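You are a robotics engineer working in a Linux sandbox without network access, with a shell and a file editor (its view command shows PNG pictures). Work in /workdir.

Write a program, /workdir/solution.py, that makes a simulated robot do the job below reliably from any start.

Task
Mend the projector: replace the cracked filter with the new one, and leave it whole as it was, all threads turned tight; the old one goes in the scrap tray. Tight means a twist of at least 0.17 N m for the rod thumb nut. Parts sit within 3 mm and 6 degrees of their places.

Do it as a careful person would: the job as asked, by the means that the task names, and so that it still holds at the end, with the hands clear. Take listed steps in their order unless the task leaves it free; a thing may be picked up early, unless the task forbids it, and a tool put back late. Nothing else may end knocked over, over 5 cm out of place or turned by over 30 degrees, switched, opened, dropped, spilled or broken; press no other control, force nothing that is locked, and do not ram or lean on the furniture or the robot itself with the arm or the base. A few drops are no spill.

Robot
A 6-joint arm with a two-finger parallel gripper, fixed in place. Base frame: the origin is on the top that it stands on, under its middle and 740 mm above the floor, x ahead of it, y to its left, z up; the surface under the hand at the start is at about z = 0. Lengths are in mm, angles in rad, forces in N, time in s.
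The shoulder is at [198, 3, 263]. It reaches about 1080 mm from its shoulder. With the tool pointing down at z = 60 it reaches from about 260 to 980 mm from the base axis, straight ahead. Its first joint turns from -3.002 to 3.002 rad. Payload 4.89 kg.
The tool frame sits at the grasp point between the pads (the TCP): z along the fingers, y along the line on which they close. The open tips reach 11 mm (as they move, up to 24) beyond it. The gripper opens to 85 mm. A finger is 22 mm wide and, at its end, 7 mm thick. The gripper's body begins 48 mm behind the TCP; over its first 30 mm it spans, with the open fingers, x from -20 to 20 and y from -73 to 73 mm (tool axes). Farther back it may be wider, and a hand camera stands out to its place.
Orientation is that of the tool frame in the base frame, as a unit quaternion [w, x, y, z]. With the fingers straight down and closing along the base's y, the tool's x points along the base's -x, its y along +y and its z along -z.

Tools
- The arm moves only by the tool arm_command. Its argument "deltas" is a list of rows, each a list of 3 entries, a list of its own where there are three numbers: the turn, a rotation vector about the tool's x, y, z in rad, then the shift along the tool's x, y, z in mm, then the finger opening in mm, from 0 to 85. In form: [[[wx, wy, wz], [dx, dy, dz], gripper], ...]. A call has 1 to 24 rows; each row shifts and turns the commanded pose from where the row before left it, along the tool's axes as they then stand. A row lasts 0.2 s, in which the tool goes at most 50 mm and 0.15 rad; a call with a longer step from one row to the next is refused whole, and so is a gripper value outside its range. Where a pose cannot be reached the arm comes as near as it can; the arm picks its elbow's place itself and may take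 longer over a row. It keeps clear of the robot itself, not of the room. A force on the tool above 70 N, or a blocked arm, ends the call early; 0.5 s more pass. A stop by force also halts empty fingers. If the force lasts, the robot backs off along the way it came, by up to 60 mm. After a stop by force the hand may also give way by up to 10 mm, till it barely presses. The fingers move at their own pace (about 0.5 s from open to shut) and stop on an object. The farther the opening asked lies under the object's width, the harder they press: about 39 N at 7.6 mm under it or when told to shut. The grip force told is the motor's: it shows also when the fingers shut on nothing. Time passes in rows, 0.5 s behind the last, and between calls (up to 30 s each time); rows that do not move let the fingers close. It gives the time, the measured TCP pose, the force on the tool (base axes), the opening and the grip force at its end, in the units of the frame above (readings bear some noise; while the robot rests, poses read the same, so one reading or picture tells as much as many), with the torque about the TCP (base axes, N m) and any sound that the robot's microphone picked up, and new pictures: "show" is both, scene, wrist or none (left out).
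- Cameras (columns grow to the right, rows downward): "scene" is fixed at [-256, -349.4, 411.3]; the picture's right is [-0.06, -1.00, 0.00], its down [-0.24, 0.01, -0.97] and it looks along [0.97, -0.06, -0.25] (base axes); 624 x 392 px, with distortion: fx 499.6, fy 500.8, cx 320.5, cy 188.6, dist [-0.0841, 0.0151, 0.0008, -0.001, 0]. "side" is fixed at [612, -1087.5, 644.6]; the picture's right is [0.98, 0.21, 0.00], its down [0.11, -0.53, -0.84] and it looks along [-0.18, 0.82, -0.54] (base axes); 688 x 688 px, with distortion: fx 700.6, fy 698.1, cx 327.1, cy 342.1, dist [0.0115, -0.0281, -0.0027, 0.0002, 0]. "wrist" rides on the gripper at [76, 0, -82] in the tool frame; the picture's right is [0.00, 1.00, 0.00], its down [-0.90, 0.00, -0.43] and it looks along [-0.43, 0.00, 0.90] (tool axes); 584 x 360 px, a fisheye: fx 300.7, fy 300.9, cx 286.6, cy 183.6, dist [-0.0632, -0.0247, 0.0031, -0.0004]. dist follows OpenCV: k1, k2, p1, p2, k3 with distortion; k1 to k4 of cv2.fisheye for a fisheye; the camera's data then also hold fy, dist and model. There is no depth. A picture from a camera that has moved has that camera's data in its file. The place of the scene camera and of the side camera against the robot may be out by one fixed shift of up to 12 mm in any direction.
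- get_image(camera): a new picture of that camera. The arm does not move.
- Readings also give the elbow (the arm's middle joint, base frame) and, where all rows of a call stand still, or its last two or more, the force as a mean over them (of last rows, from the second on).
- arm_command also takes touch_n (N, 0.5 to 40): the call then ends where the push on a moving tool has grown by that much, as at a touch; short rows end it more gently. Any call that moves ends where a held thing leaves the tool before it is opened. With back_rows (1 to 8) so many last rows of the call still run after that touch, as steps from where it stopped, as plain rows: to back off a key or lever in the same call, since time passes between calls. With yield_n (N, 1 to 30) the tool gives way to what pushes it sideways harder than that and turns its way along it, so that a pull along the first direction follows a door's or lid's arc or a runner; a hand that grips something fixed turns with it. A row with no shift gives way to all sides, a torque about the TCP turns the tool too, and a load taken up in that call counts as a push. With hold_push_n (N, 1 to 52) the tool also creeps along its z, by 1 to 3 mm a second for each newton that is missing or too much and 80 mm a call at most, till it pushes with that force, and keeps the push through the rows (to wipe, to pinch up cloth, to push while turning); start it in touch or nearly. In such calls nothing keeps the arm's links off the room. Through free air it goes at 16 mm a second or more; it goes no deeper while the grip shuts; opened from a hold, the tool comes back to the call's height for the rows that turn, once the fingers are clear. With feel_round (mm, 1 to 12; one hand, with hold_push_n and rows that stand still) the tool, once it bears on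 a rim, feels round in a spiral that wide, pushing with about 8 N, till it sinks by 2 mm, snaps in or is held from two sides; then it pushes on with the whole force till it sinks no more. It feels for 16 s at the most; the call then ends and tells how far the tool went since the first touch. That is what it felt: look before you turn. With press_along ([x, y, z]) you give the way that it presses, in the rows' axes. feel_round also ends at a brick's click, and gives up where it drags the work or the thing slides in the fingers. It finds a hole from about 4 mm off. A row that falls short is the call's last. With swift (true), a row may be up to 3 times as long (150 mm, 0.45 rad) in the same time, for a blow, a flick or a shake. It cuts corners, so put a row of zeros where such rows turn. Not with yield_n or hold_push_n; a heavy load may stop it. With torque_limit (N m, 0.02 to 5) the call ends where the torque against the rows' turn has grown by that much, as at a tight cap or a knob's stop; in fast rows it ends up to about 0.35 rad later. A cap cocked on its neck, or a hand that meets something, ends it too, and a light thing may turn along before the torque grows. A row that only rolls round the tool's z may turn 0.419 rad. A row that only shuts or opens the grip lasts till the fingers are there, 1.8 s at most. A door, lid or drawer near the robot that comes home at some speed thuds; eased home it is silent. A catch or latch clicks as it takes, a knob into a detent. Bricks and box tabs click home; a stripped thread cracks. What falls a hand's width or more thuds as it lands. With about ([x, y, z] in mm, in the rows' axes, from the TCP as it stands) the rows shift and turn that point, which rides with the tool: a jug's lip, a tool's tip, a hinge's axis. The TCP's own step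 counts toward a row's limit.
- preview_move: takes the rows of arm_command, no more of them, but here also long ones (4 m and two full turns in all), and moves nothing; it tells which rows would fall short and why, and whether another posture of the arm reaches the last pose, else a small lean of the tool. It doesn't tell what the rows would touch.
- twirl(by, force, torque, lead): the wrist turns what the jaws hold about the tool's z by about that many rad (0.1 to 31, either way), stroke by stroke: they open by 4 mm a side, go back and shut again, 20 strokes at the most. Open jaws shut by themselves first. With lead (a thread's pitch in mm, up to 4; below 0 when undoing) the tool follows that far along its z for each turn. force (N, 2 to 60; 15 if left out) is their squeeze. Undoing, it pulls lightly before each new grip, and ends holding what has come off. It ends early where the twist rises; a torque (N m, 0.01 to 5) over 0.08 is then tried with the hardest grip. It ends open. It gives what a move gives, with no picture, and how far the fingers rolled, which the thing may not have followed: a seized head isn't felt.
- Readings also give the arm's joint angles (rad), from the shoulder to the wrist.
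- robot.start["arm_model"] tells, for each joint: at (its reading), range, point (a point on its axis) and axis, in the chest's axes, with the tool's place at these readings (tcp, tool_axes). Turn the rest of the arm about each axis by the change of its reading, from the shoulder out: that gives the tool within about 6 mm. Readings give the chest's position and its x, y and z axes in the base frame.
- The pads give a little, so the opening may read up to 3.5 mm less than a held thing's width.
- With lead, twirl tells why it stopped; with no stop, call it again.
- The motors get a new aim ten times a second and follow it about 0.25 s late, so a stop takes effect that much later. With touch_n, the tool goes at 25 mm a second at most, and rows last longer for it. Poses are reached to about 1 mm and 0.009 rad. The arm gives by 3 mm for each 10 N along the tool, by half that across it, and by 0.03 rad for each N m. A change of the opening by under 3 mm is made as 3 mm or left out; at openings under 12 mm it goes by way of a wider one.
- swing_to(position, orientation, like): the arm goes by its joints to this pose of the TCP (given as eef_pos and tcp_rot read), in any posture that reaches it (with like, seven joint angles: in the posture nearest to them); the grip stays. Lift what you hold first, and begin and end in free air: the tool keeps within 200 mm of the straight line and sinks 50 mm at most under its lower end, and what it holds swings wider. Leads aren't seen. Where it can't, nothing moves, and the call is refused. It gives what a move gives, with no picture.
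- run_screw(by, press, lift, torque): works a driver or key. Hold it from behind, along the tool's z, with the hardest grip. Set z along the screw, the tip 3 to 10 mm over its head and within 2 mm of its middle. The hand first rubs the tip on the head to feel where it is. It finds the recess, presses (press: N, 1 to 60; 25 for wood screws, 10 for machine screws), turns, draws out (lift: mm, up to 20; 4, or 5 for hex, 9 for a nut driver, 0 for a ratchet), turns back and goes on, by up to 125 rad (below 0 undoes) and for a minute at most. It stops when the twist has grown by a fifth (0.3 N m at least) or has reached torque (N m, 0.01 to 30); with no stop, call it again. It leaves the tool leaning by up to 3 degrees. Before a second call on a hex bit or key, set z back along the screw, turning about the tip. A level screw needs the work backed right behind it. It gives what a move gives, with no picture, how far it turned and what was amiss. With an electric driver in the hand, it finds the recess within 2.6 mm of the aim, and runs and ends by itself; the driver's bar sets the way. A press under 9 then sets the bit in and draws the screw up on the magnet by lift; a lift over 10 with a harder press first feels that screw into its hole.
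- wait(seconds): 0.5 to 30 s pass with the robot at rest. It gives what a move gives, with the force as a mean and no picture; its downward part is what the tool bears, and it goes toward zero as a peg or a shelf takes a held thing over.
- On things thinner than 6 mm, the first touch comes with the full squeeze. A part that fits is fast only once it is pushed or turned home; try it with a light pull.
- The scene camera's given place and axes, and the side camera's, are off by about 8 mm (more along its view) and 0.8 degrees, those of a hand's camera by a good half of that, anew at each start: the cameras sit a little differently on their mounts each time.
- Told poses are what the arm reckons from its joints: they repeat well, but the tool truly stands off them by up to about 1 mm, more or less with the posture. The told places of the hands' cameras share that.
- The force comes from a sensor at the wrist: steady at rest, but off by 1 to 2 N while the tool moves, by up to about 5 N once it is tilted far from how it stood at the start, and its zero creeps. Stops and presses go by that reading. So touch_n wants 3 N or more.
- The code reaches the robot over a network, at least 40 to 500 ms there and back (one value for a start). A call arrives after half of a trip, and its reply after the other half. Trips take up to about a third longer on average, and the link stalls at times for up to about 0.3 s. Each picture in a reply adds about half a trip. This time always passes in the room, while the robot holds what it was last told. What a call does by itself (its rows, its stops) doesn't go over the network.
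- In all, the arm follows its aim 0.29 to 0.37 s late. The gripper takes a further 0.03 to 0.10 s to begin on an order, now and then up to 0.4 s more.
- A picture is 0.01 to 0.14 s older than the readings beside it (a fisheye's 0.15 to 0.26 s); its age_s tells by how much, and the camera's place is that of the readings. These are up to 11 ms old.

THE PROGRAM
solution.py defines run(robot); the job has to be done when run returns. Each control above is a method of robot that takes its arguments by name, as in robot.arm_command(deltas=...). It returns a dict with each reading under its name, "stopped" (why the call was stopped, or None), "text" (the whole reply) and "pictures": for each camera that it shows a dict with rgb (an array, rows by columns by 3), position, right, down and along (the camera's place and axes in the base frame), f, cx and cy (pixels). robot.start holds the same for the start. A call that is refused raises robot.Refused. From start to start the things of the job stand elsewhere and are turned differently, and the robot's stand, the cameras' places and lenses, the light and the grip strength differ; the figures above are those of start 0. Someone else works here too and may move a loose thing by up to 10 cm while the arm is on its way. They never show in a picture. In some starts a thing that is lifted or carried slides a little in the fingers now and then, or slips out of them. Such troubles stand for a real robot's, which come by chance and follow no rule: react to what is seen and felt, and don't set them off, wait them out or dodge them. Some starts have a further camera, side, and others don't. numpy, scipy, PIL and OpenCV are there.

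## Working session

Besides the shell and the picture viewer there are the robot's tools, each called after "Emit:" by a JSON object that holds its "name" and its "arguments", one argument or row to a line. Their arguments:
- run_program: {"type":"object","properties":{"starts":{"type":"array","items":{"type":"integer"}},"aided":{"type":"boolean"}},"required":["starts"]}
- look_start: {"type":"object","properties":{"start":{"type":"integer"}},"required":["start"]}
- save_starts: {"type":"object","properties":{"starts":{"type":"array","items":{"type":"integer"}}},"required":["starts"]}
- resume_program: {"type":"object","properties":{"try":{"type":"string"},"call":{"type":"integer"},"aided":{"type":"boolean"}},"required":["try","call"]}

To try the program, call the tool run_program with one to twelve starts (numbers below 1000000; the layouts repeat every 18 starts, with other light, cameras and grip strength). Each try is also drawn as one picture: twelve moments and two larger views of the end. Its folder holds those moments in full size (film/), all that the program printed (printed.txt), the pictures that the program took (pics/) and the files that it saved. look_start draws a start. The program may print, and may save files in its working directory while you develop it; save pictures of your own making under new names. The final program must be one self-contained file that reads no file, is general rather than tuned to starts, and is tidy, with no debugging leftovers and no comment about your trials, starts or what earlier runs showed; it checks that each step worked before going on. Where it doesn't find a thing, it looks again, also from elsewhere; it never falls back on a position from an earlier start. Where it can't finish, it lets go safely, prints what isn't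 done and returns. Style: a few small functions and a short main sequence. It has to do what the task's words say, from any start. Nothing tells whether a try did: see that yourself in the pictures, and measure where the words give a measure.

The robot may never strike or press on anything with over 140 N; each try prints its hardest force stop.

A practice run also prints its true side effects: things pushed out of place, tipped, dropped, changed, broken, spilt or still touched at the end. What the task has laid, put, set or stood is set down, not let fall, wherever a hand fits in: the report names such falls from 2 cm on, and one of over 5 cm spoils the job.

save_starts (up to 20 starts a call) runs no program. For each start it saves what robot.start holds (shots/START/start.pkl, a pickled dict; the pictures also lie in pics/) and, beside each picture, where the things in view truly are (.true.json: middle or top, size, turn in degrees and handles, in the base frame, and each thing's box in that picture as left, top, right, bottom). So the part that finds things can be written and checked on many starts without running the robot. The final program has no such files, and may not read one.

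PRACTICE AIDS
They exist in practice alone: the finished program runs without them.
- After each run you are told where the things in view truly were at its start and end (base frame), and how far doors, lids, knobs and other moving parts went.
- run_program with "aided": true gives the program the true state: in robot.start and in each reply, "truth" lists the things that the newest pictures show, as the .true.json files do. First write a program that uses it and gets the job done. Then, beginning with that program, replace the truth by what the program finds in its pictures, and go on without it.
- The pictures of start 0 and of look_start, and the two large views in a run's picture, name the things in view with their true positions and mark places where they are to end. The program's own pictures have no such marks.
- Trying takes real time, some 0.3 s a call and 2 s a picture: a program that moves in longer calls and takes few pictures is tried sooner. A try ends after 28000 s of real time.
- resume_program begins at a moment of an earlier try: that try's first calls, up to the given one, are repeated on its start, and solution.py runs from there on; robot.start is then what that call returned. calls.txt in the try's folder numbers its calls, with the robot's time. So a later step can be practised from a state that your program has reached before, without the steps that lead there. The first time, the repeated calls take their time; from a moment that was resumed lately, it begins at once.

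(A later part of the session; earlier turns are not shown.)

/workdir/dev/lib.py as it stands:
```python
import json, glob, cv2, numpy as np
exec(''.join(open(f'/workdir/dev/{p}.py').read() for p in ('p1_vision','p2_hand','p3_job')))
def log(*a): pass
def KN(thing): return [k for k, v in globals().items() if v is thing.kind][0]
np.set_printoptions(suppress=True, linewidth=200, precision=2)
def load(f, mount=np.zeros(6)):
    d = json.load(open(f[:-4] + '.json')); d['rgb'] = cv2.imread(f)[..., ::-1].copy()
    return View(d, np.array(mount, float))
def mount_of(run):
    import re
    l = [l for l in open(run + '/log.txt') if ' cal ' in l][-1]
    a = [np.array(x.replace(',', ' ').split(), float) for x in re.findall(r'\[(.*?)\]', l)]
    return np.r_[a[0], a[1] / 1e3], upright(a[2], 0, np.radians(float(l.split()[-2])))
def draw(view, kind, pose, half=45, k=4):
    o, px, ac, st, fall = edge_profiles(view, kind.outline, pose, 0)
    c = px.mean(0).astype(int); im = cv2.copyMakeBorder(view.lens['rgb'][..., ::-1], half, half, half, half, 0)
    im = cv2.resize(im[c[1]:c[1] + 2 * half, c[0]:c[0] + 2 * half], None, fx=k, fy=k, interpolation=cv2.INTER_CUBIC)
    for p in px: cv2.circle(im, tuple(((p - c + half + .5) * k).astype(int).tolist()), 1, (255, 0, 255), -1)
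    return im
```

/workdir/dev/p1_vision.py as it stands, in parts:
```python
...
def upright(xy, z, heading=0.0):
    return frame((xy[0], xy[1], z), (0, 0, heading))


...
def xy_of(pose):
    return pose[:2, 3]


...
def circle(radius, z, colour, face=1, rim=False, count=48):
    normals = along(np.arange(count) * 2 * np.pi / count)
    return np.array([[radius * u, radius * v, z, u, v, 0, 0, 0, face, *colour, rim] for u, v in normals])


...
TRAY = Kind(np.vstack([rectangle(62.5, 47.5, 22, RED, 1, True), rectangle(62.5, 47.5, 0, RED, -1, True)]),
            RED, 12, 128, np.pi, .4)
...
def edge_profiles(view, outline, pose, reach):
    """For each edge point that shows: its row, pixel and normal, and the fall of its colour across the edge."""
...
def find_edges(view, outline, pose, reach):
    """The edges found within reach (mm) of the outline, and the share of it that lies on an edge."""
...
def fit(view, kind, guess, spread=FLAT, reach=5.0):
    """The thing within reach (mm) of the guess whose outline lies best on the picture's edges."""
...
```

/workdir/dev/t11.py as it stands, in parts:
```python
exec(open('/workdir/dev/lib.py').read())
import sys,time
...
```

```bash
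cd /workdir; cut -c1-220 runs/012_start6/log.txt | head -120
```

```text
#0 0s == find_projector []
#1 0s travel [380, 380, 380, 380, 380, 380, 380, 380, 380, 380, 380, 380, 380, 380, 380, 380, 380, 380, 380, 380, 380, 380, 380, 380, 380] [ 554.05 -449.03  380.  ]
#28 37s cal 8 [ 0.69  3.44 -6.63] [1.85 0.93 2.68] [ 523.92 -299.95] 135.03 0.93
#28 37s == take_off_nut [-34.0]
#29 37s travel [150, 150, 150, 150, 150, 150, 150, 150, 150, 150, 150, 175] [ 547.97 -323.98  175.  ]
#31 42s on rods NUT [[0.98, array([ 0.91, -0.79, -2.23])]]
#33 44s travel [150, 150, 150, 150] [ 547.97 -323.98  150.  ]
#36 49s straddle 0.15 [ 0.13 -0.52  0.15]
#37 114s twirl None -15.18 [547.3, -323.5, 122.8]
#38 178s twirl None -12.57 [547.4, -323.6, 124.8]
#39 262s twirl None -13.7 [549.1, -324.9, 126.6]
#40 326s twirl None -9.84 [550.2, -324.1, 128.1]
#41 356s twirl it turns too hard, or the strokes slip, at about 0.47 N m -2.22 [550.5, -324.5, 128.7]
#43 358s SETBACK the nut does not come off
#43 358s == take_off_nut [-34.0]
#44 358s travel [171, 171, 171, 171, 171, 171, 175] [ 547.97 -323.98  175.  ]
#46 362s on rods NUT [[0.86, array([ 0.88, -0.8 ,  3.37])]]
#48 363s travel [150, 150, 150, 150] [ 547.97 -323.98  150.  ]
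#54 370s straddle 0.28 [0.33 0.58 0.28]
#55 406s twirl it has come off its thread and is still held -5.76 [547.7, -323.3, 129.9]
#56 407s grip 24.8 36.7 [0.4, -0.7, -0.4]
#57 408s costs [0.   0.   0.02 0.01 0.06 0.01 0.04 0.01 0.02 0.02 0.02 0.02 0.02 0.03] 0 0.0
#58 408s travel [150, 150, 150, 150, 150, 150, 150, 150, 150, 150, 150, 150, 150, 150, 150, 101, 75, 75, 68, 68, 68, 68, 68] [ 455.   -420.     68.35]
#61 419s set down -1.95 [455.3, -420.7, 24.4]
#63 421s == take_off_nut [-34.0]
#64 421s travel [75, 126, 150, 150, 150, 150, 150, 175] [ 547.97 -323.98  175.  ]
#66 425s on rods NUT [[0.33, array([  4.77,  -3.38, -10.74])]]
#67 425s travel [175, 175, 175, 175, 175, 175, 175, 175, 175, 175, 175] [ 547.97 -323.98  175.  ]
#69 429s on rods NUT [[0.25, array([-4.01,  3.8 , 15.64])]]
#70 429s travel [175, 175, 175, 175, 175, 175, 175, 175, 175, 175, 175, 175, 175, 175, 175, 175, 175, 175, 175, 175] [ 547.97 -323.98  175.  ]
#72 435s on rods NUT [[0.32, array([ 1.06, -0.9 ,  4.71])]]
#72 435s == take_off_nut [34.0]
#73 435s travel [175, 175, 175, 175, 175, 175, 175, 175, 175, 175, 175] [ 499.87 -275.92  175.  ]
#75 440s on rods NUT [[0.94, array([ 0.86, -0.71, -1.79])]]
#77 441s travel [150, 150, 150, 150] [ 499.87 -275.92  150.  ]
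#83 449s straddle 1.05 [ 0.23 -0.38  1.05]
#84 515s twirl None -15.18 [499.4, -275.4, 123.2]
#85 577s twirl None -12.57 [499.5, -274.8, 125.2]
#86 637s twirl it has come off its thread and is still held -12.57 [500.0, -275.2, 132.3]
#87 638s grip 24.8 36.7 [0.3, -0.3, -0.1]
#88 640s costs [0.02 0.02 0.07 0.01 0.01 0.01 0.11 0.01 0.02 0.02 0.02 0.02 0.02 0.03] 3 0.01
#89 640s travel [150, 150, 150, 150, 150, 150, 150, 150, 75, 68, 68, 68, 68] [ 450.   -155.     68.35]
#92 648s set down 6.25 [450.1, -155.0, 32.6]
#94 650s == take_off_nut [34.0]
#95 650s travel [75, 75, 126, 150, 150, 150, 150, 150, 175] [ 499.87 -275.92  175.  ]
#97 654s on rods NUT [[0.17, array([-0.87, -6.16, 14.13])]]
#98 654s travel [175, 175, 175, 175, 175, 175, 175, 175, 175, 175, 175] [ 499.87 -275.92  175.  ]
#100 659s on rods NUT [[0.16, array([-0.14,  0.2 , 17.03])]]
#101 659s travel [175, 175, 175, 175, 175, 175, 175, 175, 175, 175, 175, 175, 175, 175, 175, 175, 175, 175, 175, 175] [ 499.87 -275.92  175.  ]
#103 665s on rods NUT [[0.25, array([-4.51,  3.04, 14.94])]]
#103 665s == scrap_filter []
#104 665s travel [175, 175, 175, 175, 175, 175, 175, 175, 175, 175, 175] [ 677.72 -376.74  175.  ]
#106 669s found scrap tray [array([ 675.5 , -374.05,    0.  ]), 134.92, 1.0, 'TRAY'] rough [ 677.72 -376.74]
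#107 669s travel [175, 175, 175, 175, 175, 175, 175, 175, 175] [ 523.92 -299.95  175.  ]
#109 673s on rods FITTED_FILTER [[1.0, array([ 0.27, -0.28, -0.75])]]
#110 674s costs [0.4] 0 0.4
#111 674s travel [150, 150, 150, 150] [ 524.19 -300.23  141.55]
#114 678s hover 0 [array([ 0.05, -0.04]), 1.0, 'FITTED_FILTER']
#119 685s straddle 0.25 [-0.24  0.47 -0.25]
#120 687s grip 43.9 29.5 [-0.9, -0.5, 1.4]
#121 690s costs [0.44] 0 0.44
#122 690s travel [150, 150, 150, 150, 150, 150, 100, 70, 70] [ 675.5  -374.05   70.3 ]
#124 694s hover 0 [array([-11.69,  11.8 ]), 0.46, 'TRAY']
#124 694s hover 4.0 None
#124 694s SETBACK the thing is not where it was seen
#124 694s costs [0.   0.   0.   0.01 0.01 0.01 0.01 0.01 0.02 0.02 0.02 0.02 0.02 0.03] 0 0.0
#125 694s travel [70, 70, 66, 66, 66, 66, 66, 66] [ 585.  -475.    66.3]
#128 701s set down -0.7 [584.7, -475.2, 23.6]
#130 703s == scrap_filter []
#131 703s travel [66, 66, 66, 66, 66, 66, 66, 175] [ 675.17 -375.22  175.  ]
#133 707s found scrap tray [array([ 675.38, -374.35,    0.  ]), 134.96, 1.0, 'TRAY'] rough [ 675.17 -375.22]
#134 707s travel [175, 175, 175, 175, 175, 175, 175, 175, 175] [ 523.92 -299.95  175.  ]
#136 711s on rods FITTED_FILTER [[0.96, array([  1.19,  -1.14, -22.98])]]
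#137 711s travel [175, 175, 175, 175, 175, 175, 175, 175, 175, 175, 175] [ 523.92 -299.95  175.  ]
#139 716s on rods FITTED_FILTER [[0.96, array([ -0.61,  -1.91, -24.34])]]
#140 716s travel [175, 175, 175, 175, 175, 175, 175, 175, 175, 175, 175, 175, 175, 175, 175, 175, 175, 175, 175, 175] [ 523.92 -299.95  175.  ]
#142 722s on rods FITTED_FILTER [[1.0, array([  1.3 ,   0.69, -23.5 ])]]
#143 722s travel [175, 175, 175, 175, 175, 175, 175, 175, 175, 175, 175, 175] [ 584.97 -475.43  175.  ]
#145 727s found cracked filter [array([ 584.69, -475.39,    0.  ]), 126.7, 0.97, 'FILTER'] rough [ 584.97 -475.43]
#146 728s costs [0.15] 0 0.15
#147 728s travel [66, 66, 66, 66] [ 584.69 -475.39   66.3 ]
#149 731s hover 0 [array([-0.08, -0.03]), 0.98, 'FILTER']
#151 735s straddle 0.3 [-0.02  0.32  0.3 ]
#152 736s grip 43.9 32.4 [0.6, -0.2, 1.5]
#153 739s costs [0.53] 0 0.53
#154 739s travel [66, 66, 66, 66, 66, 66, 66, 70] [ 675.38 -374.35   70.3 ]
#156 743s hover 0 [array([-10.73,  11.49]), 0.46, 'TRAY']
#156 743s hover 4.0 None
#156 743s SETBACK the thing is not where it was seen
#156 743s costs [0.   0.   0.   0.01 0.01 0.01 0.01 0.01 0.02 0.02 0.02 0.02 0.02 0.03] 0 0.0
#157 743s travel [66, 66, 66, 66, 66, 66, 66, 66, 66, 66, 66, 66] [ 500.  -505.    66.3]
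#160 751s set down 2.3 [500.5, -505.3, 26.6]
#162 753s == scrap_filter []
#163 753s travel [69, 69, 69, 69, 69, 69, 69, 69, 69, 69, 69, 175] [ 677.67 -375.97  175.  ]
#165 758s found scrap tray [array([ 675.34, -374.19,    0.  ]), 134.95, 1.0, 'TRAY'] rough [ 677.67 -375.97]
#166 758s travel [175, 175, 175, 175, 175, 175, 175, 175, 175] [ 523.92 -299.95  175.  ]
#168 762s on rods FITTED_FILTER [[0.94, array([  1.42,  -1.24, -24.07])]]
#169 762s travel [175, 175, 175, 175, 175, 175, 175, 175, 175, 175, 175] [ 523.92 -299.95  175.  ]
#171 766s on rods FITTED_FILTER [[0.96, array([ -0.28,  -0.7 , -21.46])]]
#172 766s travel [175, 175, 175, 175, 175, 175, 175, 175, 175, 175, 175, 175, 175, 175, 175, 175, 175, 175, 175, 175] [ 523.92 -299.95  175.  ]
#174 772s on rods FITTED_FILTER [[1.0, array([  1.11,   0.44, -22.97])]]
#175 772s travel [175, 175, 175, 175, 175, 175, 175, 175, 175, 175, 175, 175, 175] [ 500.62 -505.76  175.  ]
#177 778s found cracked filter [array([ 500.58, -505.85,    0.  ]), 119.6, 0.99, 'FILTER'] rough [ 500.62 -505.76]
#178 779s costs [0.15] 0 0.15
#179 779s travel [66, 66, 66, 66] [ 500.58 -505.85   66.3 ]
#181 782s hover 0 [array([0.2 , 0.37]), 0.97, 'FILTER']
#186 789s straddle 0.2 [ 0.02 -0.42  0.2 ]
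#187 790s grip 43.9 32.8 [0.7, 0.1, 1.2]
#188 793s costs [0.68] 0 0.68
#189 793s travel [67, 67, 67, 67, 67, 67, 67, 67, 67, 67, 67, 70] [ 675.34 -374.19   70.3 ]
#191 798s hover 0 [array([ 6.84, -6.2 ]), 0.49, 'TRAY']
#191 798s hover 4.0 None
#191 798s SETBACK the thing is not where it was seen
#191 798s costs [0.   0.   0.   0.01 0.02 0.01 0.15 0.01 0.02 0.02 0.02 0.02 0.02 0.03] 0 0.0
#192 798s travel [66, 66, 80, 150, 150, 150, 150, 150, 150, 150, 100, 75, 66, 66, 66] [ 390.  -355.    66.3]
#195 807s set down 7.0 [389.6, -355.3, 31.3]
#197 809s == scrap_filter []
#198 809s travel [73, 97, 107, 143, 150, 150, 150, 150, 150, 150, 150, 150, 175] [ 636.55 -327.81  175.  ]
#200 814s found scrap tray [array([ 677.76, -376.68,    0.  ]), 134.89, 0.69, 'TRAY'] rough [ 689.91 -358.14]
#201 814s travel [174, 174, 174, 174, 174, 174, 174, 174, 174, 174, 175] [ 636.55 -327.81  175.  ]
```

```bash
cd /workdir; cut -c1-220 runs/012_start12/log.txt | head -30; head -30 runs/012_start12/trace.txt | cut -c1-250; ls runs/012_start12/pics | head -30
```

```text
#0 0s == find_projector []
#1 0s travel [340, 340, 340, 340, 340, 340, 340, 340, 340, 340, 340, 340, 340, 340, 380] [ 105.8  -784.76  380.  ]
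#4 5s travel [380, 380, 380, 380, 380] [ 131.64 -835.14  380.  ]
#6 9s SETBACK the projector is not to be seen
#6 9s == find_projector []
#7 9s travel [380, 380, 380, 380, 380] [ 105.8  -784.76  380.  ]
#10 13s travel [380, 380, 380, 380, 380] [ 131.64 -835.14  380.  ]
#13 16s travel [380, 380, 380, 380, 380, 380, 380, 380, 380, 380] [ 317.13 -797.8   380.  ]
#15 21s SETBACK the projector is not to be seen
#15 21s == find_projector []
#16 21s travel [380, 380, 380, 380, 380, 380, 380, 380, 380, 380, 380] [ 105.8  -784.76  380.  ]
#19 26s travel [380, 380, 380, 380, 380] [ 131.64 -835.14  380.  ]
#22 30s travel [380, 380, 380, 380, 380, 380, 380, 380, 380, 380] [ 317.13 -797.8   380.  ]
#24 34s SETBACK the projector is not to be seen
#24 34s == find_projector []
#25 34s travel [380, 380, 380, 380, 380, 380, 380, 380, 380, 380, 380] [ 105.8  -784.76  380.  ]
#28 39s travel [380, 380, 380, 380, 380, 380, 380, 380, 380, 380, 380] [ 321.47 -741.33  380.  ]
#31 44s travel [380, 380, 380, 380, 380, 380, 380, 380, 380, 380, 380] [ 131.64 -835.14  380.  ]
#34 49s travel [380, 380, 380, 380, 380, 380, 380, 380, 380, 380] [ 317.13 -797.8   380.  ]
#36 53s SETBACK the projector is not to be seen
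#36 53s == find_projector []
#37 53s travel [380, 380, 380, 380, 380, 380, 380, 380, 380, 380, 380] [ 105.8  -784.76  380.  ]
#40 58s travel [380, 380, 380, 380, 380, 380, 380, 380, 380, 380, 380] [ 321.47 -741.33  380.  ]
#43 63s travel [380, 380, 380, 380, 380, 380, 380, 380, 380, 380, 380] [ 131.64 -835.14  380.  ]
#46 68s travel [380, 380, 380, 380, 380, 380, 380, 380, 380, 380] [ 317.13 -797.8   380.  ]
#48 72s SETBACK the projector is not to be seen
#48 72s == find_projector []
#49 72s travel [380, 380, 380, 380, 380, 380, 380, 380, 380, 380, 380] [ 105.8  -784.76  380.  ]
#52 77s travel [380, 380, 380, 380, 380, 380, 380, 380, 380, 380, 380] [ 321.47 -741.33  380.  ]
#55 82s travel [380, 380, 380, 380, 380, 380, 380, 380, 380, 380, 380] [ 131.64 -835.14  380.  ]
1 preview_move every row is in reach
2 arm_command {'deltas': (16, 85.0)} {'stopped': None, 'clock': 4.4, 'eef_pos': [106.0, -784.7, 379.8], 'tcp_rot': [0.0, 0.686, 0.727, 0.001], 'wrist_force': [-0.1, 0.3, -0.4], 'moment': [-0.05, -0.01, -0.01], 'grip_width': 85.3, 'finger_force': 0.1}
3 arm_command {'deltas': (1, 85.0), 'show': 'wrist'} {'stopped': None, 'clock': 5.4, 'eef_pos': [106.1, -784.6, 379.8], 'tcp_rot': [0.0, 0.686, 0.728, 0.001], 'wrist_force': [0.0, 0.0, -0.6], 'mean force': [0.05, 0.14, -0.44], 'moment': [-0.01, 0.01,
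4 preview_move every row is in reach
5 arm_command {'deltas': (5, 85.0)} {'stopped': None, 'clock': 7.9, 'eef_pos': [131.4, -835.2, 379.9], 'tcp_rot': [-0.001, 0.676, 0.737, 0.001], 'wrist_force': [-0.2, 0.3, -0.1], 'moment': [-0.07, -0.01, 0.01], 'grip_width': 85.3, 'finger_force': 0.1
6 arm_command {'deltas': (1, 85.0), 'show': 'wrist'} {'stopped': None, 'clock': 8.9, 'eef_pos': [131.3, -835.1, 380.1], 'tcp_rot': [-0.001, 0.676, 0.737, 0.001], 'wrist_force': [-0.3, 0.2, -0.2], 'mean force': [-0.21, 0.31, -0.13], 'moment': [-0.05, 
7 preview_move every row is in reach
8 arm_command {'deltas': (5, 85.0)} {'stopped': None, 'clock': 11.6, 'eef_pos': [105.1, -784.6, 380.5], 'tcp_rot': [0.0, 0.686, 0.728, -0.002], 'wrist_force': [0.2, -0.1, 0.1], 'moment': [0.0, 0.03, -0.01], 'grip_width': 85.3, 'finger_force': 0.0}
9 arm_command {'deltas': (1, 85.0), 'show': 'wrist'} {'stopped': None, 'clock': 12.6, 'eef_pos': [105.3, -784.6, 380.3], 'tcp_rot': [0.0, 0.686, 0.728, -0.002], 'wrist_force': [0.0, -0.2, 0.0], 'mean force': [0.1, -0.18, 0.2], 'moment': [0.04, 0.0, 0
10 preview_move every row is in reach
11 arm_command {'deltas': (5, 85.0)} {'stopped': None, 'clock': 15.2, 'eef_pos': [131.6, -835.1, 380.0], 'tcp_rot': [0.003, 0.676, 0.737, 0.002], 'wrist_force': [0.0, 0.0, 0.0], 'moment': [-0.02, 0.01, 0.0], 'grip_width': 85.3, 'finger_force': 0.1}
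12 arm_command {'deltas': (1, 85.0), 'show': 'wrist'} {'stopped': None, 'clock': 16.1, 'eef_pos': [131.5, -835.0, 380.2], 'tcp_rot': [0.003, 0.676, 0.737, 0.002], 'wrist_force': [-0.1, 0.0, -0.1], 'mean force': [-0.17, 0.15, 0.09], 'moment': [0.0, 0.
13 preview_move every row is in reach
14 arm_command {'deltas': (10, 85.0)} {'stopped': None, 'clock': 19.9, 'eef_pos': [317.8, -798.4, 380.2], 'tcp_rot': [-0.001, 0.589, 0.808, -0.001], 'wrist_force': [0.0, -0.1, 0.2], 'moment': [0.0, 0.0, 0.0], 'grip_width': 85.3, 'finger_force': 0.0}
15 arm_command {'deltas': (1, 85.0), 'show': 'wrist'} {'stopped': None, 'clock': 20.9, 'eef_pos': [317.6, -798.5, 380.1], 'tcp_rot': [0.0, 0.589, 0.808, -0.001], 'wrist_force': [-0.1, -0.2, 0.2], 'mean force': [-0.08, -0.05, 0.15], 'moment': [0.01, -
16 preview_move every row is in reach
17 arm_command {'deltas': (11, 85.0)} {'stopped': None, 'clock': 24.8, 'eef_pos': [105.4, -784.9, 380.3], 'tcp_rot': [0.0, 0.686, 0.727, 0.001], 'wrist_force': [0.1, 0.2, -0.4], 'moment': [-0.03, 0.0, 0.0], 'grip_width': 85.3, 'finger_force': 0.0}
18 arm_command {'deltas': (1, 85.0), 'show': 'wrist'} {'stopped': None, 'clock': 25.8, 'eef_pos': [105.6, -784.9, 380.0], 'tcp_rot': [0.0, 0.686, 0.727, 0.001], 'wrist_force': [0.3, 0.1, -0.1], 'mean force': [0.22, 0.19, -0.14], 'moment': [-0.01, 0.0
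19 preview_move every row is in reach
20 arm_command {'deltas': (5, 85.0)} {'stopped': None, 'clock': 28.6, 'eef_pos': [132.1, -835.2, 379.3], 'tcp_rot': [-0.001, 0.676, 0.737, 0.0], 'wrist_force': [0.3, 0.2, 0.1], 'moment': [-0.02, 0.05, 0.01], 'grip_width': 85.3, 'finger_force': 0.0}
21 arm_command {'deltas': (1, 85.0), 'show': 'wrist'} {'stopped': None, 'clock': 29.8, 'eef_pos': [132.0, -835.2, 379.5], 'tcp_rot': [-0.001, 0.676, 0.737, 0.001], 'wrist_force': [0.3, 0.2, 0.1], 'mean force': [0.22, 0.24, 0.19], 'moment': [-0.04, 0.
22 preview_move every row is in reach
23 arm_command {'deltas': (10, 85.0)} {'stopped': None, 'clock': 33.4, 'eef_pos': [317.1, -798.7, 379.6], 'tcp_rot': [-0.001, 0.589, 0.808, -0.002], 'wrist_force': [-0.1, 0.0, -0.1], 'moment': [-0.02, -0.02, 0.01], 'grip_width': 85.3, 'finger_force':
24 arm_command {'deltas': (1, 85.0), 'show': 'wrist'} {'stopped': None, 'clock': 34.4, 'eef_pos': [316.8, -798.7, 379.7], 'tcp_rot': [0.0, 0.589, 0.808, -0.001], 'wrist_force': [-0.1, 0.1, 0.0], 'mean force': [-0.15, 0.13, 0.07], 'moment': [-0.03, -0
25 preview_move every row is in reach
26 arm_command {'deltas': (11, 85.0)} {'stopped': None, 'clock': 38.3, 'eef_pos': [105.6, -784.7, 380.4], 'tcp_rot': [-0.001, 0.685, 0.728, 0.001], 'wrist_force': [0.1, 0.3, -0.1], 'moment': [-0.04, 0.02, -0.01], 'grip_width': 85.3, 'finger_force': 0
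27 arm_command {'deltas': (1, 85.0), 'show': 'wrist'} {'stopped': None, 'clock': 39.3, 'eef_pos': [105.8, -784.8, 380.3], 'tcp_rot': [-0.001, 0.685, 0.728, 0.001], 'wrist_force': [0.3, 0.3, 0.1], 'mean force': [0.22, 0.18, -0.05], 'moment': [-0.04, 0
28 preview_move every row is in reach
29 arm_command {'deltas': (11, 85.0)} {'stopped': None, 'clock': 43.0, 'eef_pos': [321.9, -741.6, 380.0], 'tcp_rot': [0.0, 0.579, 0.815, -0.002], 'wrist_force': [-0.4, 0.2, -0.2], 'moment': [-0.05, -0.06, 0.01], 'grip_width': 85.3, 'finger_force': 0.
30 arm_command {'deltas': (1, 85.0), 'show': 'wrist'} {'stopped': None, 'clock': 44.0, 'eef_pos': [321.5, -741.7, 380.0], 'tcp_rot': [0.0, 0.58, 0.815, -0.001], 'wrist_force': [-0.5, 0.5, 0.1], 'mean force': [-0.37, 0.31, -0.03], 'moment': [-0.09, -0
000_scene.json
000_scene.png
000_side.json
000_side.png
000_wrist.json
000_wrist.png
003_wrist.json
003_wrist.png
007_wrist.json
007_wrist.png
011_wrist.json
011_wrist.png
014_wrist.json
014_wrist.png
018_wrist.json
018_wrist.png
022_wrist.json
022_wrist.png
025_wrist.json
025_wrist.png
029_wrist.json
029_wrist.png
033_wrist.json
033_wrist.png
036_wrist.json
036_wrist.png
040_wrist.json
040_wrist.png
044_wrist.json
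044_wrist.png
```

```bash
cd /workdir; cat dev/mont.py; grep -n "show" runs/012_start6/trace.txt | awk '{print $1}' | tr '\n' ' ' | cut -c1-600; echo; ls runs/012_start6/pics/*wrist.png | head -40 | xargs -n1 basename | tr '\n' ' '; sed -n 1,10p runs/012_start6/calls.txt;  python3 dev/mont.py 3 1 runs/012_start12/pics/000_wrist.png runs/012_start12/pics/003_wrist.png runs/012_start12/pics/007_wrist.png runs/012_start12/pics/018_wrist.png
```

```text
import sys,cv2,numpy as np,glob
def mont(files,out,cols=3,scale=1.0,crop=None,gain=1.0):
    ims=[]
    for f in files:
        im=cv2.imread(f) if isinstance(f,str) else f
        if crop: im=im[crop[1]:crop[3],crop[0]:crop[2]]
        im=cv2.resize(im,None,fx=scale,fy=scale,interpolation=cv2.INTER_CUBIC)
        im=np.clip(im*gain,0,255).astype(np.uint8)
        if isinstance(f,str): cv2.putText(im,f.split('/')[-1][:-4],(3,14),0,0.5,(0,255,255),1)
        ims.append(im)
    h=max(i.shape[0] for i in ims); w=max(i.shape[1] for i in ims)
    ims=[cv2.copyMakeBorder(i,0,h-i.shape[0],0,w-i.shape[1],0) for i in ims]
    while len(ims)%cols: ims.append(np.zeros_like(ims[0]))
    cv2.imwrite(out,np.vstack([np.hstack(ims[r:r+cols]) for r in range(0,len(ims),cols)]))
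if __name__=='__main__':
    cols=int(sys.argv[1]); scale=float(sys.argv[2])
    mont(sys.argv[3:],'/tmp/m.png',cols,scale)
4:4 7:7 10:10 13:13 16:16 19:19 22:22 25:25 28:28 31:31 46:46 66:66 69:69 72:72 75:75 97:97 100:100 103:103 106:106 109:109 114:114 124:124 133:133 136:136 139:139 142:142 145:145 149:149 156:156 165:165 168:168 171:171 174:174 177:177 181:181 191:191 200:200 203:203 206:206 209:209 212:212 215:215 219:219 229:229 238:238 241:241 244:244 247:247 250:250 254:254 261:261 270:270 273:273 276:276 279:279 282:282 286:286 294:294 303:303 306:306 309:309 312:312 315:315 319:319 326:326 335:335 338:338 341:341 344:344 347:347 351:351 358:358 367:367 370:370 373:373 376:376 379:379 383:383 393:393 403:

000_wrist.png 005_wrist.png 008_wrist.png 012_wrist.png 016_wrist.png 019_wrist.png 023_wrist.png 027_wrist.png 030_wrist.png 034_wrist.png 038_wrist.png 059_wrist.png 080_wrist.png 084_wrist.png 087_wrist.png 090_wrist.png 115_wrist.png 118_wrist.png 121_wrist.png 124_wrist.png 128_wrist.png 133_wrist.png 143_wrist.png 152_wrist.png 156_wrist.png 159_wrist.png 162_wrist.png 165_wrist.png 169_wrist.png 176_wrist.png 186_wrist.png 189_wrist.png 192_wrist.png 195_wrist.png 198_wrist.png 202_wrist.png 213_wrist.png 222_wrist.png 225_wrist.png 228_wrist.png 1 0.3 s preview_move
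2 6.7 s arm_command
3 7.7 s arm_command
4 8.6 s arm_command
5 9.2 s preview_move
6 11.2 s arm_command
7 12.1 s arm_command
8 12.6 s preview_move
9 15.7 s arm_command
10 16.7 s arm_command
```

View /tmp/m.png

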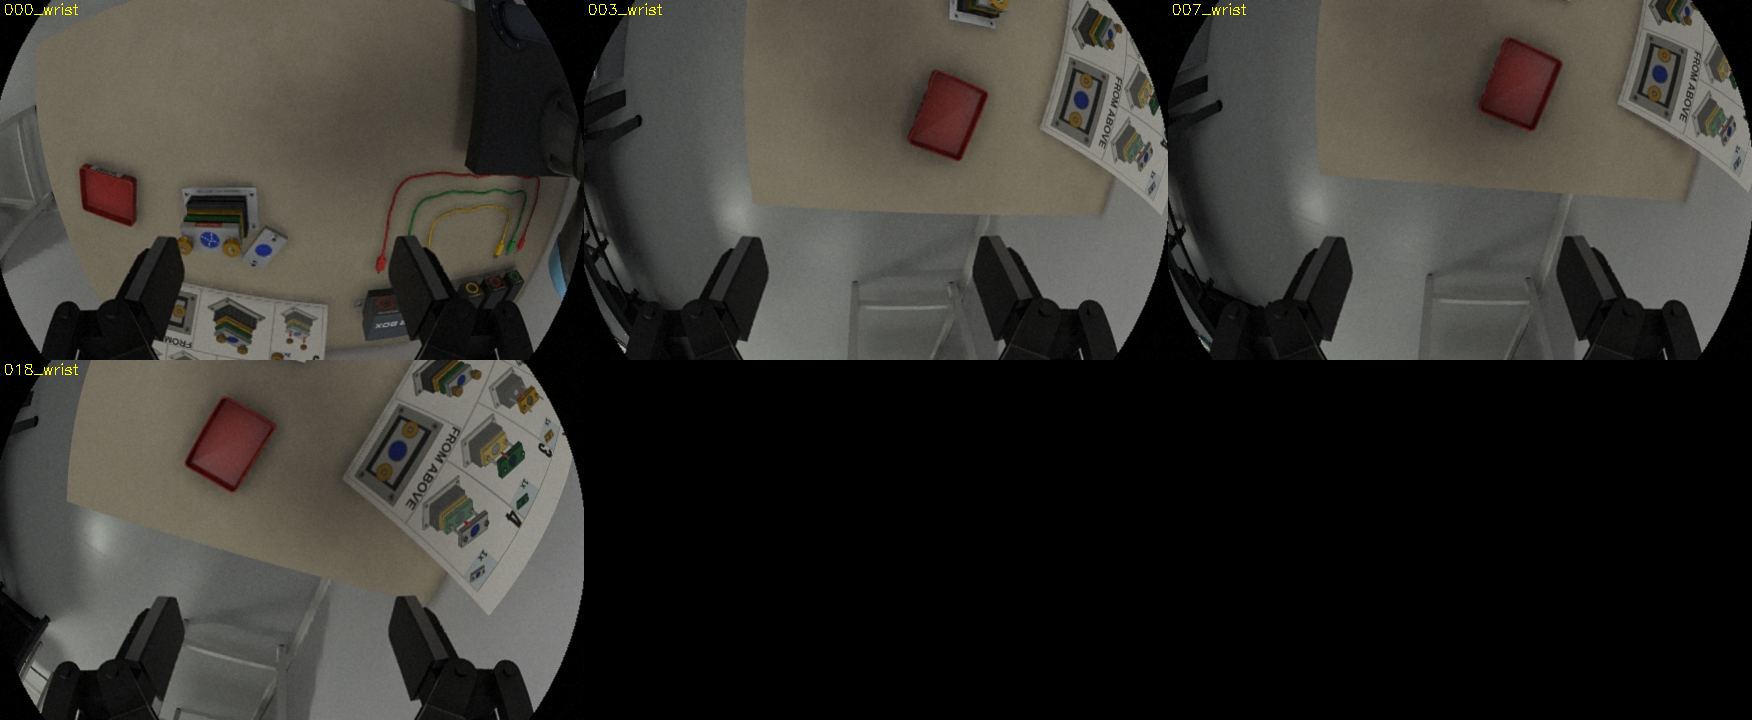

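```bash
cd /workdir; export OMP_NUM_THREADS=1; cat > /tmp/a.py <<'E'
exec(open('/workdir/dev/lib.py').read())
import re
tiles=[]
for run,f,tray in (('runs/012_start6','143',upright((675.5,-374.05),0,np.radians(134.92))),('runs/012_start6','186',upright((675.5,-374.05),0,np.radians(134.92)))):
    m,p=mount_of(run); v=load(f'{run}/pics/{f}_wrist.png',m)
    t=fit(v,TRAY,tray); print(t.share,xy_of(t.pose),find_edges(v,TRAY.outline,tray,0)[1])
    im=cv2.resize(v.lens['rgb'][...,::-1],None,fx=1.6,fy=1.6)
    for pose,c in((tray,(0,255,0)),(t.pose,(255,0,255))):
        for q in edge_profiles(v,TRAY.outline,pose,0)[1]: cv2.circle(im,tuple((q*1.6).astype(int).tolist()),2,c,-1)
    tiles.append(im)
cv2.imwrite('/tmp/m.png',np.hstack(tiles))
E
python3 /tmp/a.py; grep -h -A1 "hover.*TRAY\|hover 0 None" runs/012_start{9,17,10,5}/log.txt | cut -c1-150
```

```text
0.4583333333333333 [ 663.82 -362.26] 0.5128205128205128
1.0 [ 675.34 -374.19] 1.0
#106 553s hover 0 [array([ 0.53, 14.65]), 0.46, 'TRAY']
#106 553s hover 4.0 None
--
#131 599s hover 0 None
#131 599s hover 4.0 None
--
#160 652s hover 0 [array([ 0.73, 15.17]), 0.46, 'TRAY']
#160 652s hover 4.0 None
--
#192 712s hover 0 [array([0.35, 0.03]), 0.56, 'TRAY']
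#194 717s set down 0.9 [313.2, -445.0, 29.2]
--
#109 546s hover 0 [array([-0.07,  0.16]), 0.56, 'TRAY']
#111 551s set down 0.3 [659.9, 207.3, 28.6]
--
#180 659s hover 0 None
#180 659s hover 4.0 None
--
#134 599s hover 0 [array([-10.55, -10.21]), 0.42, 'TRAY']
#134 599s hover 4.0 None
--
#136 659s hover 0 [array([ 0.19, -0.04]), 0.59, 'TRAY']
#138 663s set down 6.8 [209.8, -445.0, 35.1]
```

View /tmp/m.png

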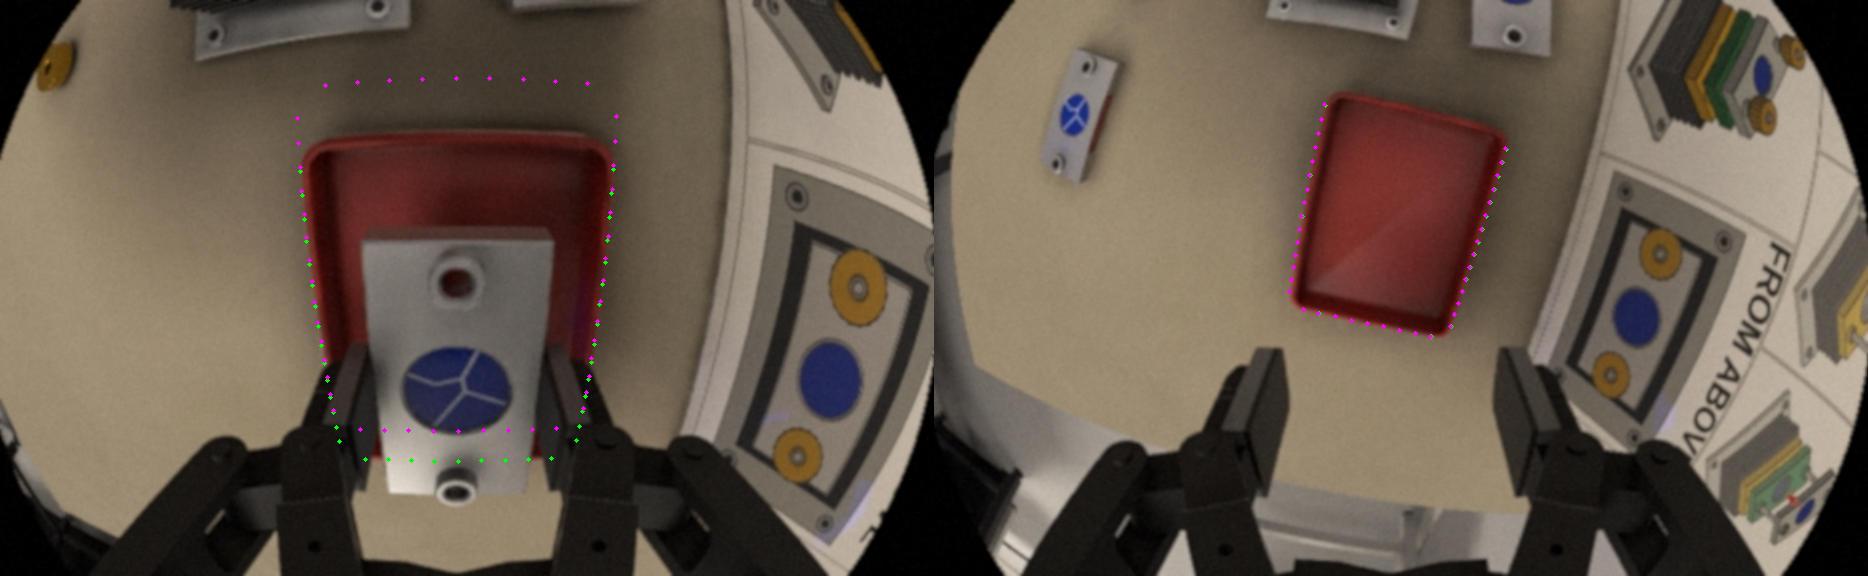

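```bash
cd /workdir; for r in runs/012_start6 runs/012_start10 runs/012_start5 runs/011_start*; do echo $r; grep -B3 "SETBACK the part slipped" $r/log.txt | cut -c1-200; done; grep -h "SOUND" runs/012_*/log.txt | head
```

```text
runs/012_start6
#421 1181s straddle 0.1 [-0.11  0.53  0.1 ]
#422 1182s grip 43.9 32.9 [1.1, 0.0, 1.0]
#423 1184s STOP stopped in row 7: the held thing left the tool; the commanded pose is now the measured one [300.3, -353.9, 47.6]
#423 1184s SETBACK the part slipped out of the fingers
--
#443 1217s hover 0 [array([0.15, 0.39]), 0.98, 'FILTER']
#448 1224s straddle 0.1 [0.4  0.25 0.1 ]
#449 1225s grip 43.9 33.6 [1.3, 0.5, 0.4]
#450 1228s SETBACK the part slipped out of the fingers
runs/012_start10
#166 650s costs [0.43 0.53] 0 0.43
#167 650s travel [66, 66, 66, 66, 66, 66, 66, 66, 70] [  57.49 -489.27   70.3 ]
#168 652s STOP stopped in row 9: the held thing left the tool; the commanded pose is now the measured one [57.4, -491.9, 66.0]
#168 652s SETBACK the part slipped out of the fingers
runs/012_start5
#265 1006s grip 24.8 36.5 [0.5, -0.4, 0.5]
#267 1009s travel [69, 69, 69, 69, 69, 69, 69, 69, 69, 150, 150, 150, 150, 150, 150, 150, 150, 150, 150] [ 258.12 -250.15  150.  ]
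#268 1011s STOP stopped in row 10: the held thing left the tool; the commanded pose is now the measured one [246.5, -423.7, 86.4]
#268 1011s SETBACK the part slipped out of the fingers
runs/011_start10
runs/011_start12
#271 813s travel [340, 340, 155] [ 178.69 -690.58  155.  ]
#273 819s STOP stopped in row 5: the held thing left the tool; the commanded pose is now the measured one [179.2, -690.7, 340.6]
#273 819s SOUND {'heard': 'thud'}
#273 819s SETBACK the part slipped out of the fingers
--
#319 880s straddle 0.6 [0.58 0.21 0.6 ]
#320 881s grip 44.0 30.0 [-0.7, 0.2, -0.1]
#321 884s STOP stopped in row 10: the held thing left the tool; the commanded pose is now the measured one [83.0, -653.3, 59.0]
#321 884s SETBACK the part slipped out of the fingers
--
#463 1108s straddle 0.1 [-0.03  0.4   0.1 ]
#464 1109s grip 44.0 32.4 [-0.5, 0.8, 0.7]
#465 1111s STOP stopped in row 7: the held thing left the tool; the commanded pose is now the measured one [248.2, -689.7, 51.3]
#465 1111s SETBACK the part slipped out of the fingers
--
#565 1262s travel [340, 340, 155] [ 228.17 -800.77  155.  ]
#566 1266s STOP stopped in row 10: the held thing left the tool; the commanded pose is now the measured one [258.5, -579.7, 340.8]
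#566 1266s SOUND {'heard': 'thud, thud'}
#566 1266s SETBACK the part slipped out of the fingers
runs/011_start17
runs/011_start5
#155 590s travel [340, 340, 155] [ 208.62 -445.03  155.  ]
#158 598s STOP stopped in row 8: the held thing left the tool; the commanded pose is now the measured one [209.0, -445.9, 156.0]
#158 598s SOUND {'heard': 'thud'}
#158 598s SETBACK the part slipped out of the fingers
--
 0.29 0.48 0.42]
#287 775s travel [340, 340, 155] [ 150.08 -547.67  155.  ]
#293 791s STOP stopped in row 7: the held thing left the tool; the commanded pose is now the measured one [150.2, -547.8, 47.4]
#293 791s SETBACK the part slipped out of the fingers
runs/011_start6
#807 1633s straddle 0.46 [-0.05 -0.14 -0.46]
#808 1634s grip 43.9 29.2 [-0.6, -0.4, 1.5]
#809 1637s STOP stopped in row 11: the held thing left the tool; the commanded pose is now the measured one [524.8, -300.8, 119.2]
#809 1637s SETBACK the part slipped out of the fingers
runs/011_start9
```

```bash
cd /workdir; ls runs/012_start10/pics/*wrist.png | xargs -n1 basename | cut -c1-3 | tr '\n' ' ' | cut -c1-300; echo; grep -n show runs/012_start10/trace.txt | cut -d: -f1 | tr '\n' ' ' | cut -c1-300; echo; sed -n '/#134/,/#200/p' runs/012_start10/log.txt | cut -c1-150; grep "twirl" runs/012_start{5,9,17,10}/log.txt | cut -c1-170
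```

```text
000 028 031 035 038 042 045 049 052 056 059 086 089 092 096 124 127 131 134 137 142 151 161 164 167 170 174 178 190 193 196 200 203 206 209 224 228 231 234 237 240 243 246 249 252 256 259 262 265 268 271 275 278 293 296 299 302 305 308 312 315 318 321 324 327 343 346 349 352 355 358 361 364 367 383 

27 30 33 36 39 42 45 48 51 54 75 78 81 84 108 111 114 117 120 125 134 143 146 149 152 155 159 171 174 177 180 183 186 189 204 207 210 213 216 219 222 225 228 231 234 237 240 243 246 249 252 255 270 273 276 279 282 285 288 291 294 297 300 303 318 321 324 327 330 333 336 339 342 357 360 363 366 369 37

#134 599s hover 0 [array([-10.55, -10.21]), 0.42, 'TRAY']
#134 599s hover 4.0 None
#134 599s SETBACK the thing is not where it was seen
#134 599s costs [0.95 0.86 0.8  0.18 0.75 0.17 0.77 0.33 0.13 0.34 0.08 0.26 0.09 0.06] 21 0.04
#135 599s travel [66, 66, 70, 70, 70, 70, 70, 70, 70, 70, 70, 70, 70, 70, 70, 70, 70, 66, 66, 66, 66] [  50.  -655.    66.3]
#138 609s set down -0.5 [50.6, -655.4, 23.8]
#140 611s == scrap_filter []
#141 611s travel [66, 70, 70, 70, 70, 70, 70, 70, 175] [  54.8  -490.96  175.  ]
#143 615s found scrap tray [array([  57.49, -489.27,    0.  ]), 42.28, 1.0, 'TRAY'] rough [  54.8  -490.96]
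#144 615s travel [175, 175, 175, 175, 175, 175, 175, 175, 175] [ 158.51 -384.91  175.  ]
#146 619s on rods FITTED_FILTER [[1.0, array([  0.11,  -0.93, -21.8 ])]]
#147 619s travel [175, 175, 175, 175, 175, 175, 175, 175, 175, 175, 175] [ 158.51 -384.91  175.  ]
#149 623s on rods FITTED_FILTER [[1.0, array([ -1.27,  -0.65, -22.65])]]
#150 623s travel [175, 175, 175, 175, 175, 175, 175, 175, 175, 175, 175, 175, 175, 175, 175, 175, 175, 175, 175, 175] [ 158.51 -384.91  175.  ]
#152 629s on rods FITTED_FILTER [[1.0, array([  0.25,   0.02, -20.33])]]
#153 629s travel [175, 175, 175, 175, 175, 175, 175, 175, 175, 175, 175, 175, 175, 175, 175] [  51.28 -653.09  175.  ]
#155 635s found cracked filter [array([  50.96, -654.83,    0.  ]), 77.67, 0.99, 'FILTER'] rough [  51.28 -653.09]
#156 636s costs [0.15] 0 0.15
#157 636s travel [66, 66, 66, 66] [  50.96 -654.83   66.3 ]
#159 639s hover 0 [array([0.02, 0.04]), 0.97, 'FILTER']
#164 646s straddle 0.5 [ 0.22 -0.61  0.5 ]
#165 647s grip 44.1 30.9 [-0.6, 0.1, -0.1]
#166 650s costs [0.43 0.53] 0 0.43
#167 650s travel [66, 66, 66, 66, 66, 66, 66, 66, 70] [  57.49 -489.27   70.3 ]
#168 652s STOP stopped in row 9: the held thing left the tool; the commanded pose is now the measured one [57.4, -491.9, 66.0]
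#168 652s SETBACK the part slipped out of the fingers
#168 652s == scrap_filter []
#169 652s travel [66, 66, 66, 66, 66, 66, 66, 175] [  57.99 -488.15  175.  ]
#171 656s found scrap tray [array([  57.04, -488.73,    0.  ]), 41.97, 0.85, 'TRAY'] rough [  57.99 -488.15]
#172 656s travel [175, 175, 175, 175, 175, 175, 175, 175, 175] [ 158.51 -384.91  175.  ]
#174 660s on rods FITTED_FILTER [[1.0, array([  0.21,  -0.75, -21.5 ])]]
#175 660s travel [175, 175, 175, 175, 175, 175, 175, 175, 175, 175, 175] [ 158.51 -384.91  175.  ]
#177 664s on rods FITTED_FILTER [[1.0, array([ -1.08,  -0.23, -22.2 ])]]
#178 664s travel [175, 175, 175, 175, 175, 175, 175, 175, 175, 175, 175, 175, 175, 175, 175, 175, 175, 175, 175, 175] [ 158.51 -384.91  175.  ]
#180 670s on rods FITTED_FILTER [[1.0, array([  0.55,  -0.24, -21.15])]]
#181 670s travel [175, 175, 175, 175, 175, 175, 175, 175, 175, 175, 175, 175, 175, 175, 175] [  50.97 -654.79  175.  ]
#183 677s found cracked filter None rough [  50.97 -654.79]
#184 677s travel [175, 175, 175, 175, 175, 175, 175, 175, 175, 175, 175] [  50.97 -654.79  175.  ]
#186 682s found cracked filter None rough [  50.97 -654.79]
#187 682s travel [175, 175, 175, 175, 175, 175, 175, 175, 175, 175, 175, 175, 175, 175, 175, 175, 175, 175, 175, 175] [  50.97 -654.79  175.  ]
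#189 688s found cracked filter None rough [  50.97 -654.79]
#190 688s PREVIEW would fall short: row 11, 12, 13, 14, 15, 16, 17, 18, 19, 20 (row 11: the arm would meet the robot's body; sho
#191 688s PREVIEW would fall short: row 11, 12, 13, 14, 15, 16, 17, 18, 19, 20 (row 11: the arm would meet the robot's body; sho
#192 688s PREVIEW would fall short: row 11, 12, 13, 14, 15, 16, 17, 18, 19, 20 (row 11: the arm would meet the robot's body; sho
#193 688s PREVIEW would fall short: row 11, 12, 13, 14, 15, 16, 17, 18, 19, 20 (row 11: the arm would meet the robot's body; sho
#194 688s PREVIEW would fall short: row 11, 12, 13, 14, 15, 16, 17, 18, 19, 20 (row 11: the arm would meet the robot's body; sho
#195 688s PREVIEW would fall short: row 12, 13, 14, 15, 16, 17, 18, 19, 20 (row 12: the arm would meet the robot's body; short b
#196 688s PREVIEW would fall short: row 11, 12, 13, 14, 15, 16, 17, 18 (row 11: the arm would meet the robot's body; short by 13
#197 688s PREVIEW would fall short: row 11, 12, 13, 14, 15, 16, 17, 18 (row 11: the arm would meet the robot's body; short by 13
#198 688s PREVIEW would fall short: row 11, 12, 13, 14, 15, 16, 17, 18 (row 11: the arm would meet the robot's body; short by 13
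#199 688s PREVIEW would fall short: row 11, 12, 13, 14, 15, 16, 17, 18 (row 11: the arm would meet the robot's body; short by 13
#200 688s PREVIEW would fall short: row 11, 12, 13, 14, 15, 16, 17, 18 (row 11: the arm would meet the robot's body; short by 13
runs/012_start5/log.txt:#38 113s twirl None -15.18 [258.3, -319.0, 123.2]
runs/012_start5/log.txt:#39 175s twirl None -12.57 [258.0, -318.7, 125.2]
runs/012_start5/log.txt:#40 238s twirl None -12.57 [258.1, -318.3, 127.1]
runs/012_start5/log.txt:#41 280s twirl it turns too hard, or the strokes slip, at about 0.50 N m -3.6 [258.0, -318.8, 127.2]
runs/012_start5/log.txt:#54 301s twirl it has come off its thread and is still held -2.62 [257.9, -319.3, 130.3]
runs/012_start5/log.txt:#83 410s twirl None -15.18 [258.0, -251.0, 122.6]
runs/012_start5/log.txt:#84 472s twirl None -12.57 [257.8, -250.6, 124.4]
runs/012_start5/log.txt:#85 537s twirl None -12.57 [258.1, -250.6, 126.4]
runs/012_start5/log.txt:#86 579s twirl it turns too hard, or the strokes slip, at about 0.51 N m -3.6 [257.7, -250.7, 127.0]
runs/012_start5/log.txt:#97 598s twirl it has come off its thread and is still held -2.62 [258.0, -250.7, 131.2]
runs/012_start5/log.txt:#236 869s twirl None 18.33 [258.1, -318.9, 123.3]
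runs/012_start5/log.txt:#237 933s twirl None 15.71 [257.7, -318.7, 120.4]
runs/012_start5/log.txt:#238 969s twirl the twist at the wrist rose to the torque asked for 4.4 [258.2, -319.1, 119.4]
runs/012_start9/log.txt:#36 120s twirl None -15.18 [258.4, -319.0, 122.9]
runs/012_start9/log.txt:#37 194s twirl None -15.71 [258.3, -318.8, 125.3]
runs/012_start9/log.txt:#38 239s twirl it has come off its thread and is still held -9.43 [258.7, -319.3, 131.2]
runs/012_start9/log.txt:#67 355s twirl None -15.18 [258.1, -250.9, 122.6]
runs/012_start9/log.txt:#68 430s twirl None -15.71 [258.3, -250.5, 125.3]
runs/012_start9/log.txt:#69 475s twirl it has come off its thread and is still held -9.43 [258.3, -250.8, 131.4]
runs/012_start9/log.txt:#291 954s twirl None 18.33 [258.5, -319.0, 122.3]
runs/012_start9/log.txt:#292 1016s twirl None 15.71 [258.2, -319.0, 118.8]
runs/012_start9/log.txt:#293 1051s twirl the twist at the wrist rose to the torque asked for 4.1 [258.3, -318.9, 117.5]
runs/012_start9/log.txt:#338 1188s twirl None 18.33 [258.1, -250.8, 122.0]
runs/012_start9/log.txt:#339 1250s twirl None 15.71 [258.6, -250.9, 118.9]
runs/012_start9/log.txt:#340 1286s twirl the twist at the wrist rose to the torque asked for 4.0 [258.2, -250.9, 117.8]
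runs/012_start17/log.txt:#36 114s twirl None -15.18 [669.9, 107.7, 122.2]
runs/012_start17/log.txt:#37 177s twirl None -12.57 [669.6, 107.9, 123.8]
runs/012_start17/log.txt:#38 252s twirl it has come off its thread and is still held -15.71 [670.0, 107.8, 131.2]
runs/012_start17/log.txt:#67 362s twirl None -15.18 [602.1, 107.4, 122.1]
runs/012_start17/log.txt:#68 438s twirl None -15.71 [601.7, 107.4, 124.5]
runs/012_start17/log.txt:#69 484s twirl it has come off its thread and is still held -9.43 [601.5, 108.2, 129.9]
runs/012_start17/log.txt:#221 785s twirl None 18.33 [670.1, 108.1, 123.7]
runs/012_start17/log.txt:#222 847s twirl None 15.71 [669.5, 107.8, 120.2]
runs/012_start17/log.txt:#223 893s twirl the twist at the wrist rose to the torque asked for 4.24 [669.4, 107.6, 118.1]
runs/012_start17/log.txt:#268 1017s twirl None 18.33 [601.4, 107.4, 122.1]
runs/012_start17/log.txt:#269 1079s twirl None 15.71 [601.9, 107.8, 119.8]
runs/012_start17/log.txt:#270 1139s twirl the twist at the wrist rose to the torque asked for 7.35 [601.7, 107.8, 118.0]
runs/012_start10/log.txt:#62 113s twirl None -15.18 [158.3, -418.8, 122.5]
runs/012_start10/log.txt:#63 189s twirl None -15.71 [158.2, -418.7, 124.7]
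runs/012_start10/log.txt:#64 249s twirl it has come off its thread and is still held -12.57 [158.4, -418.5, 131.2]
runs/012_start10/log.txt:#93 356s twirl None -15.18 [158.1, -350.7, 122.6]
runs/012_start10/log.txt:#94 419s twirl None -12.57 [158.2, -351.2, 123.9]
runs/012_start10/log.txt:#95 482s twirl None -12.57 [158.3, -350.9, 126.4]
runs/012_start10/log.txt:#96 540s twirl it has come off its thread and is still held -9.43 [158.2, -350.9, 132.5]
```

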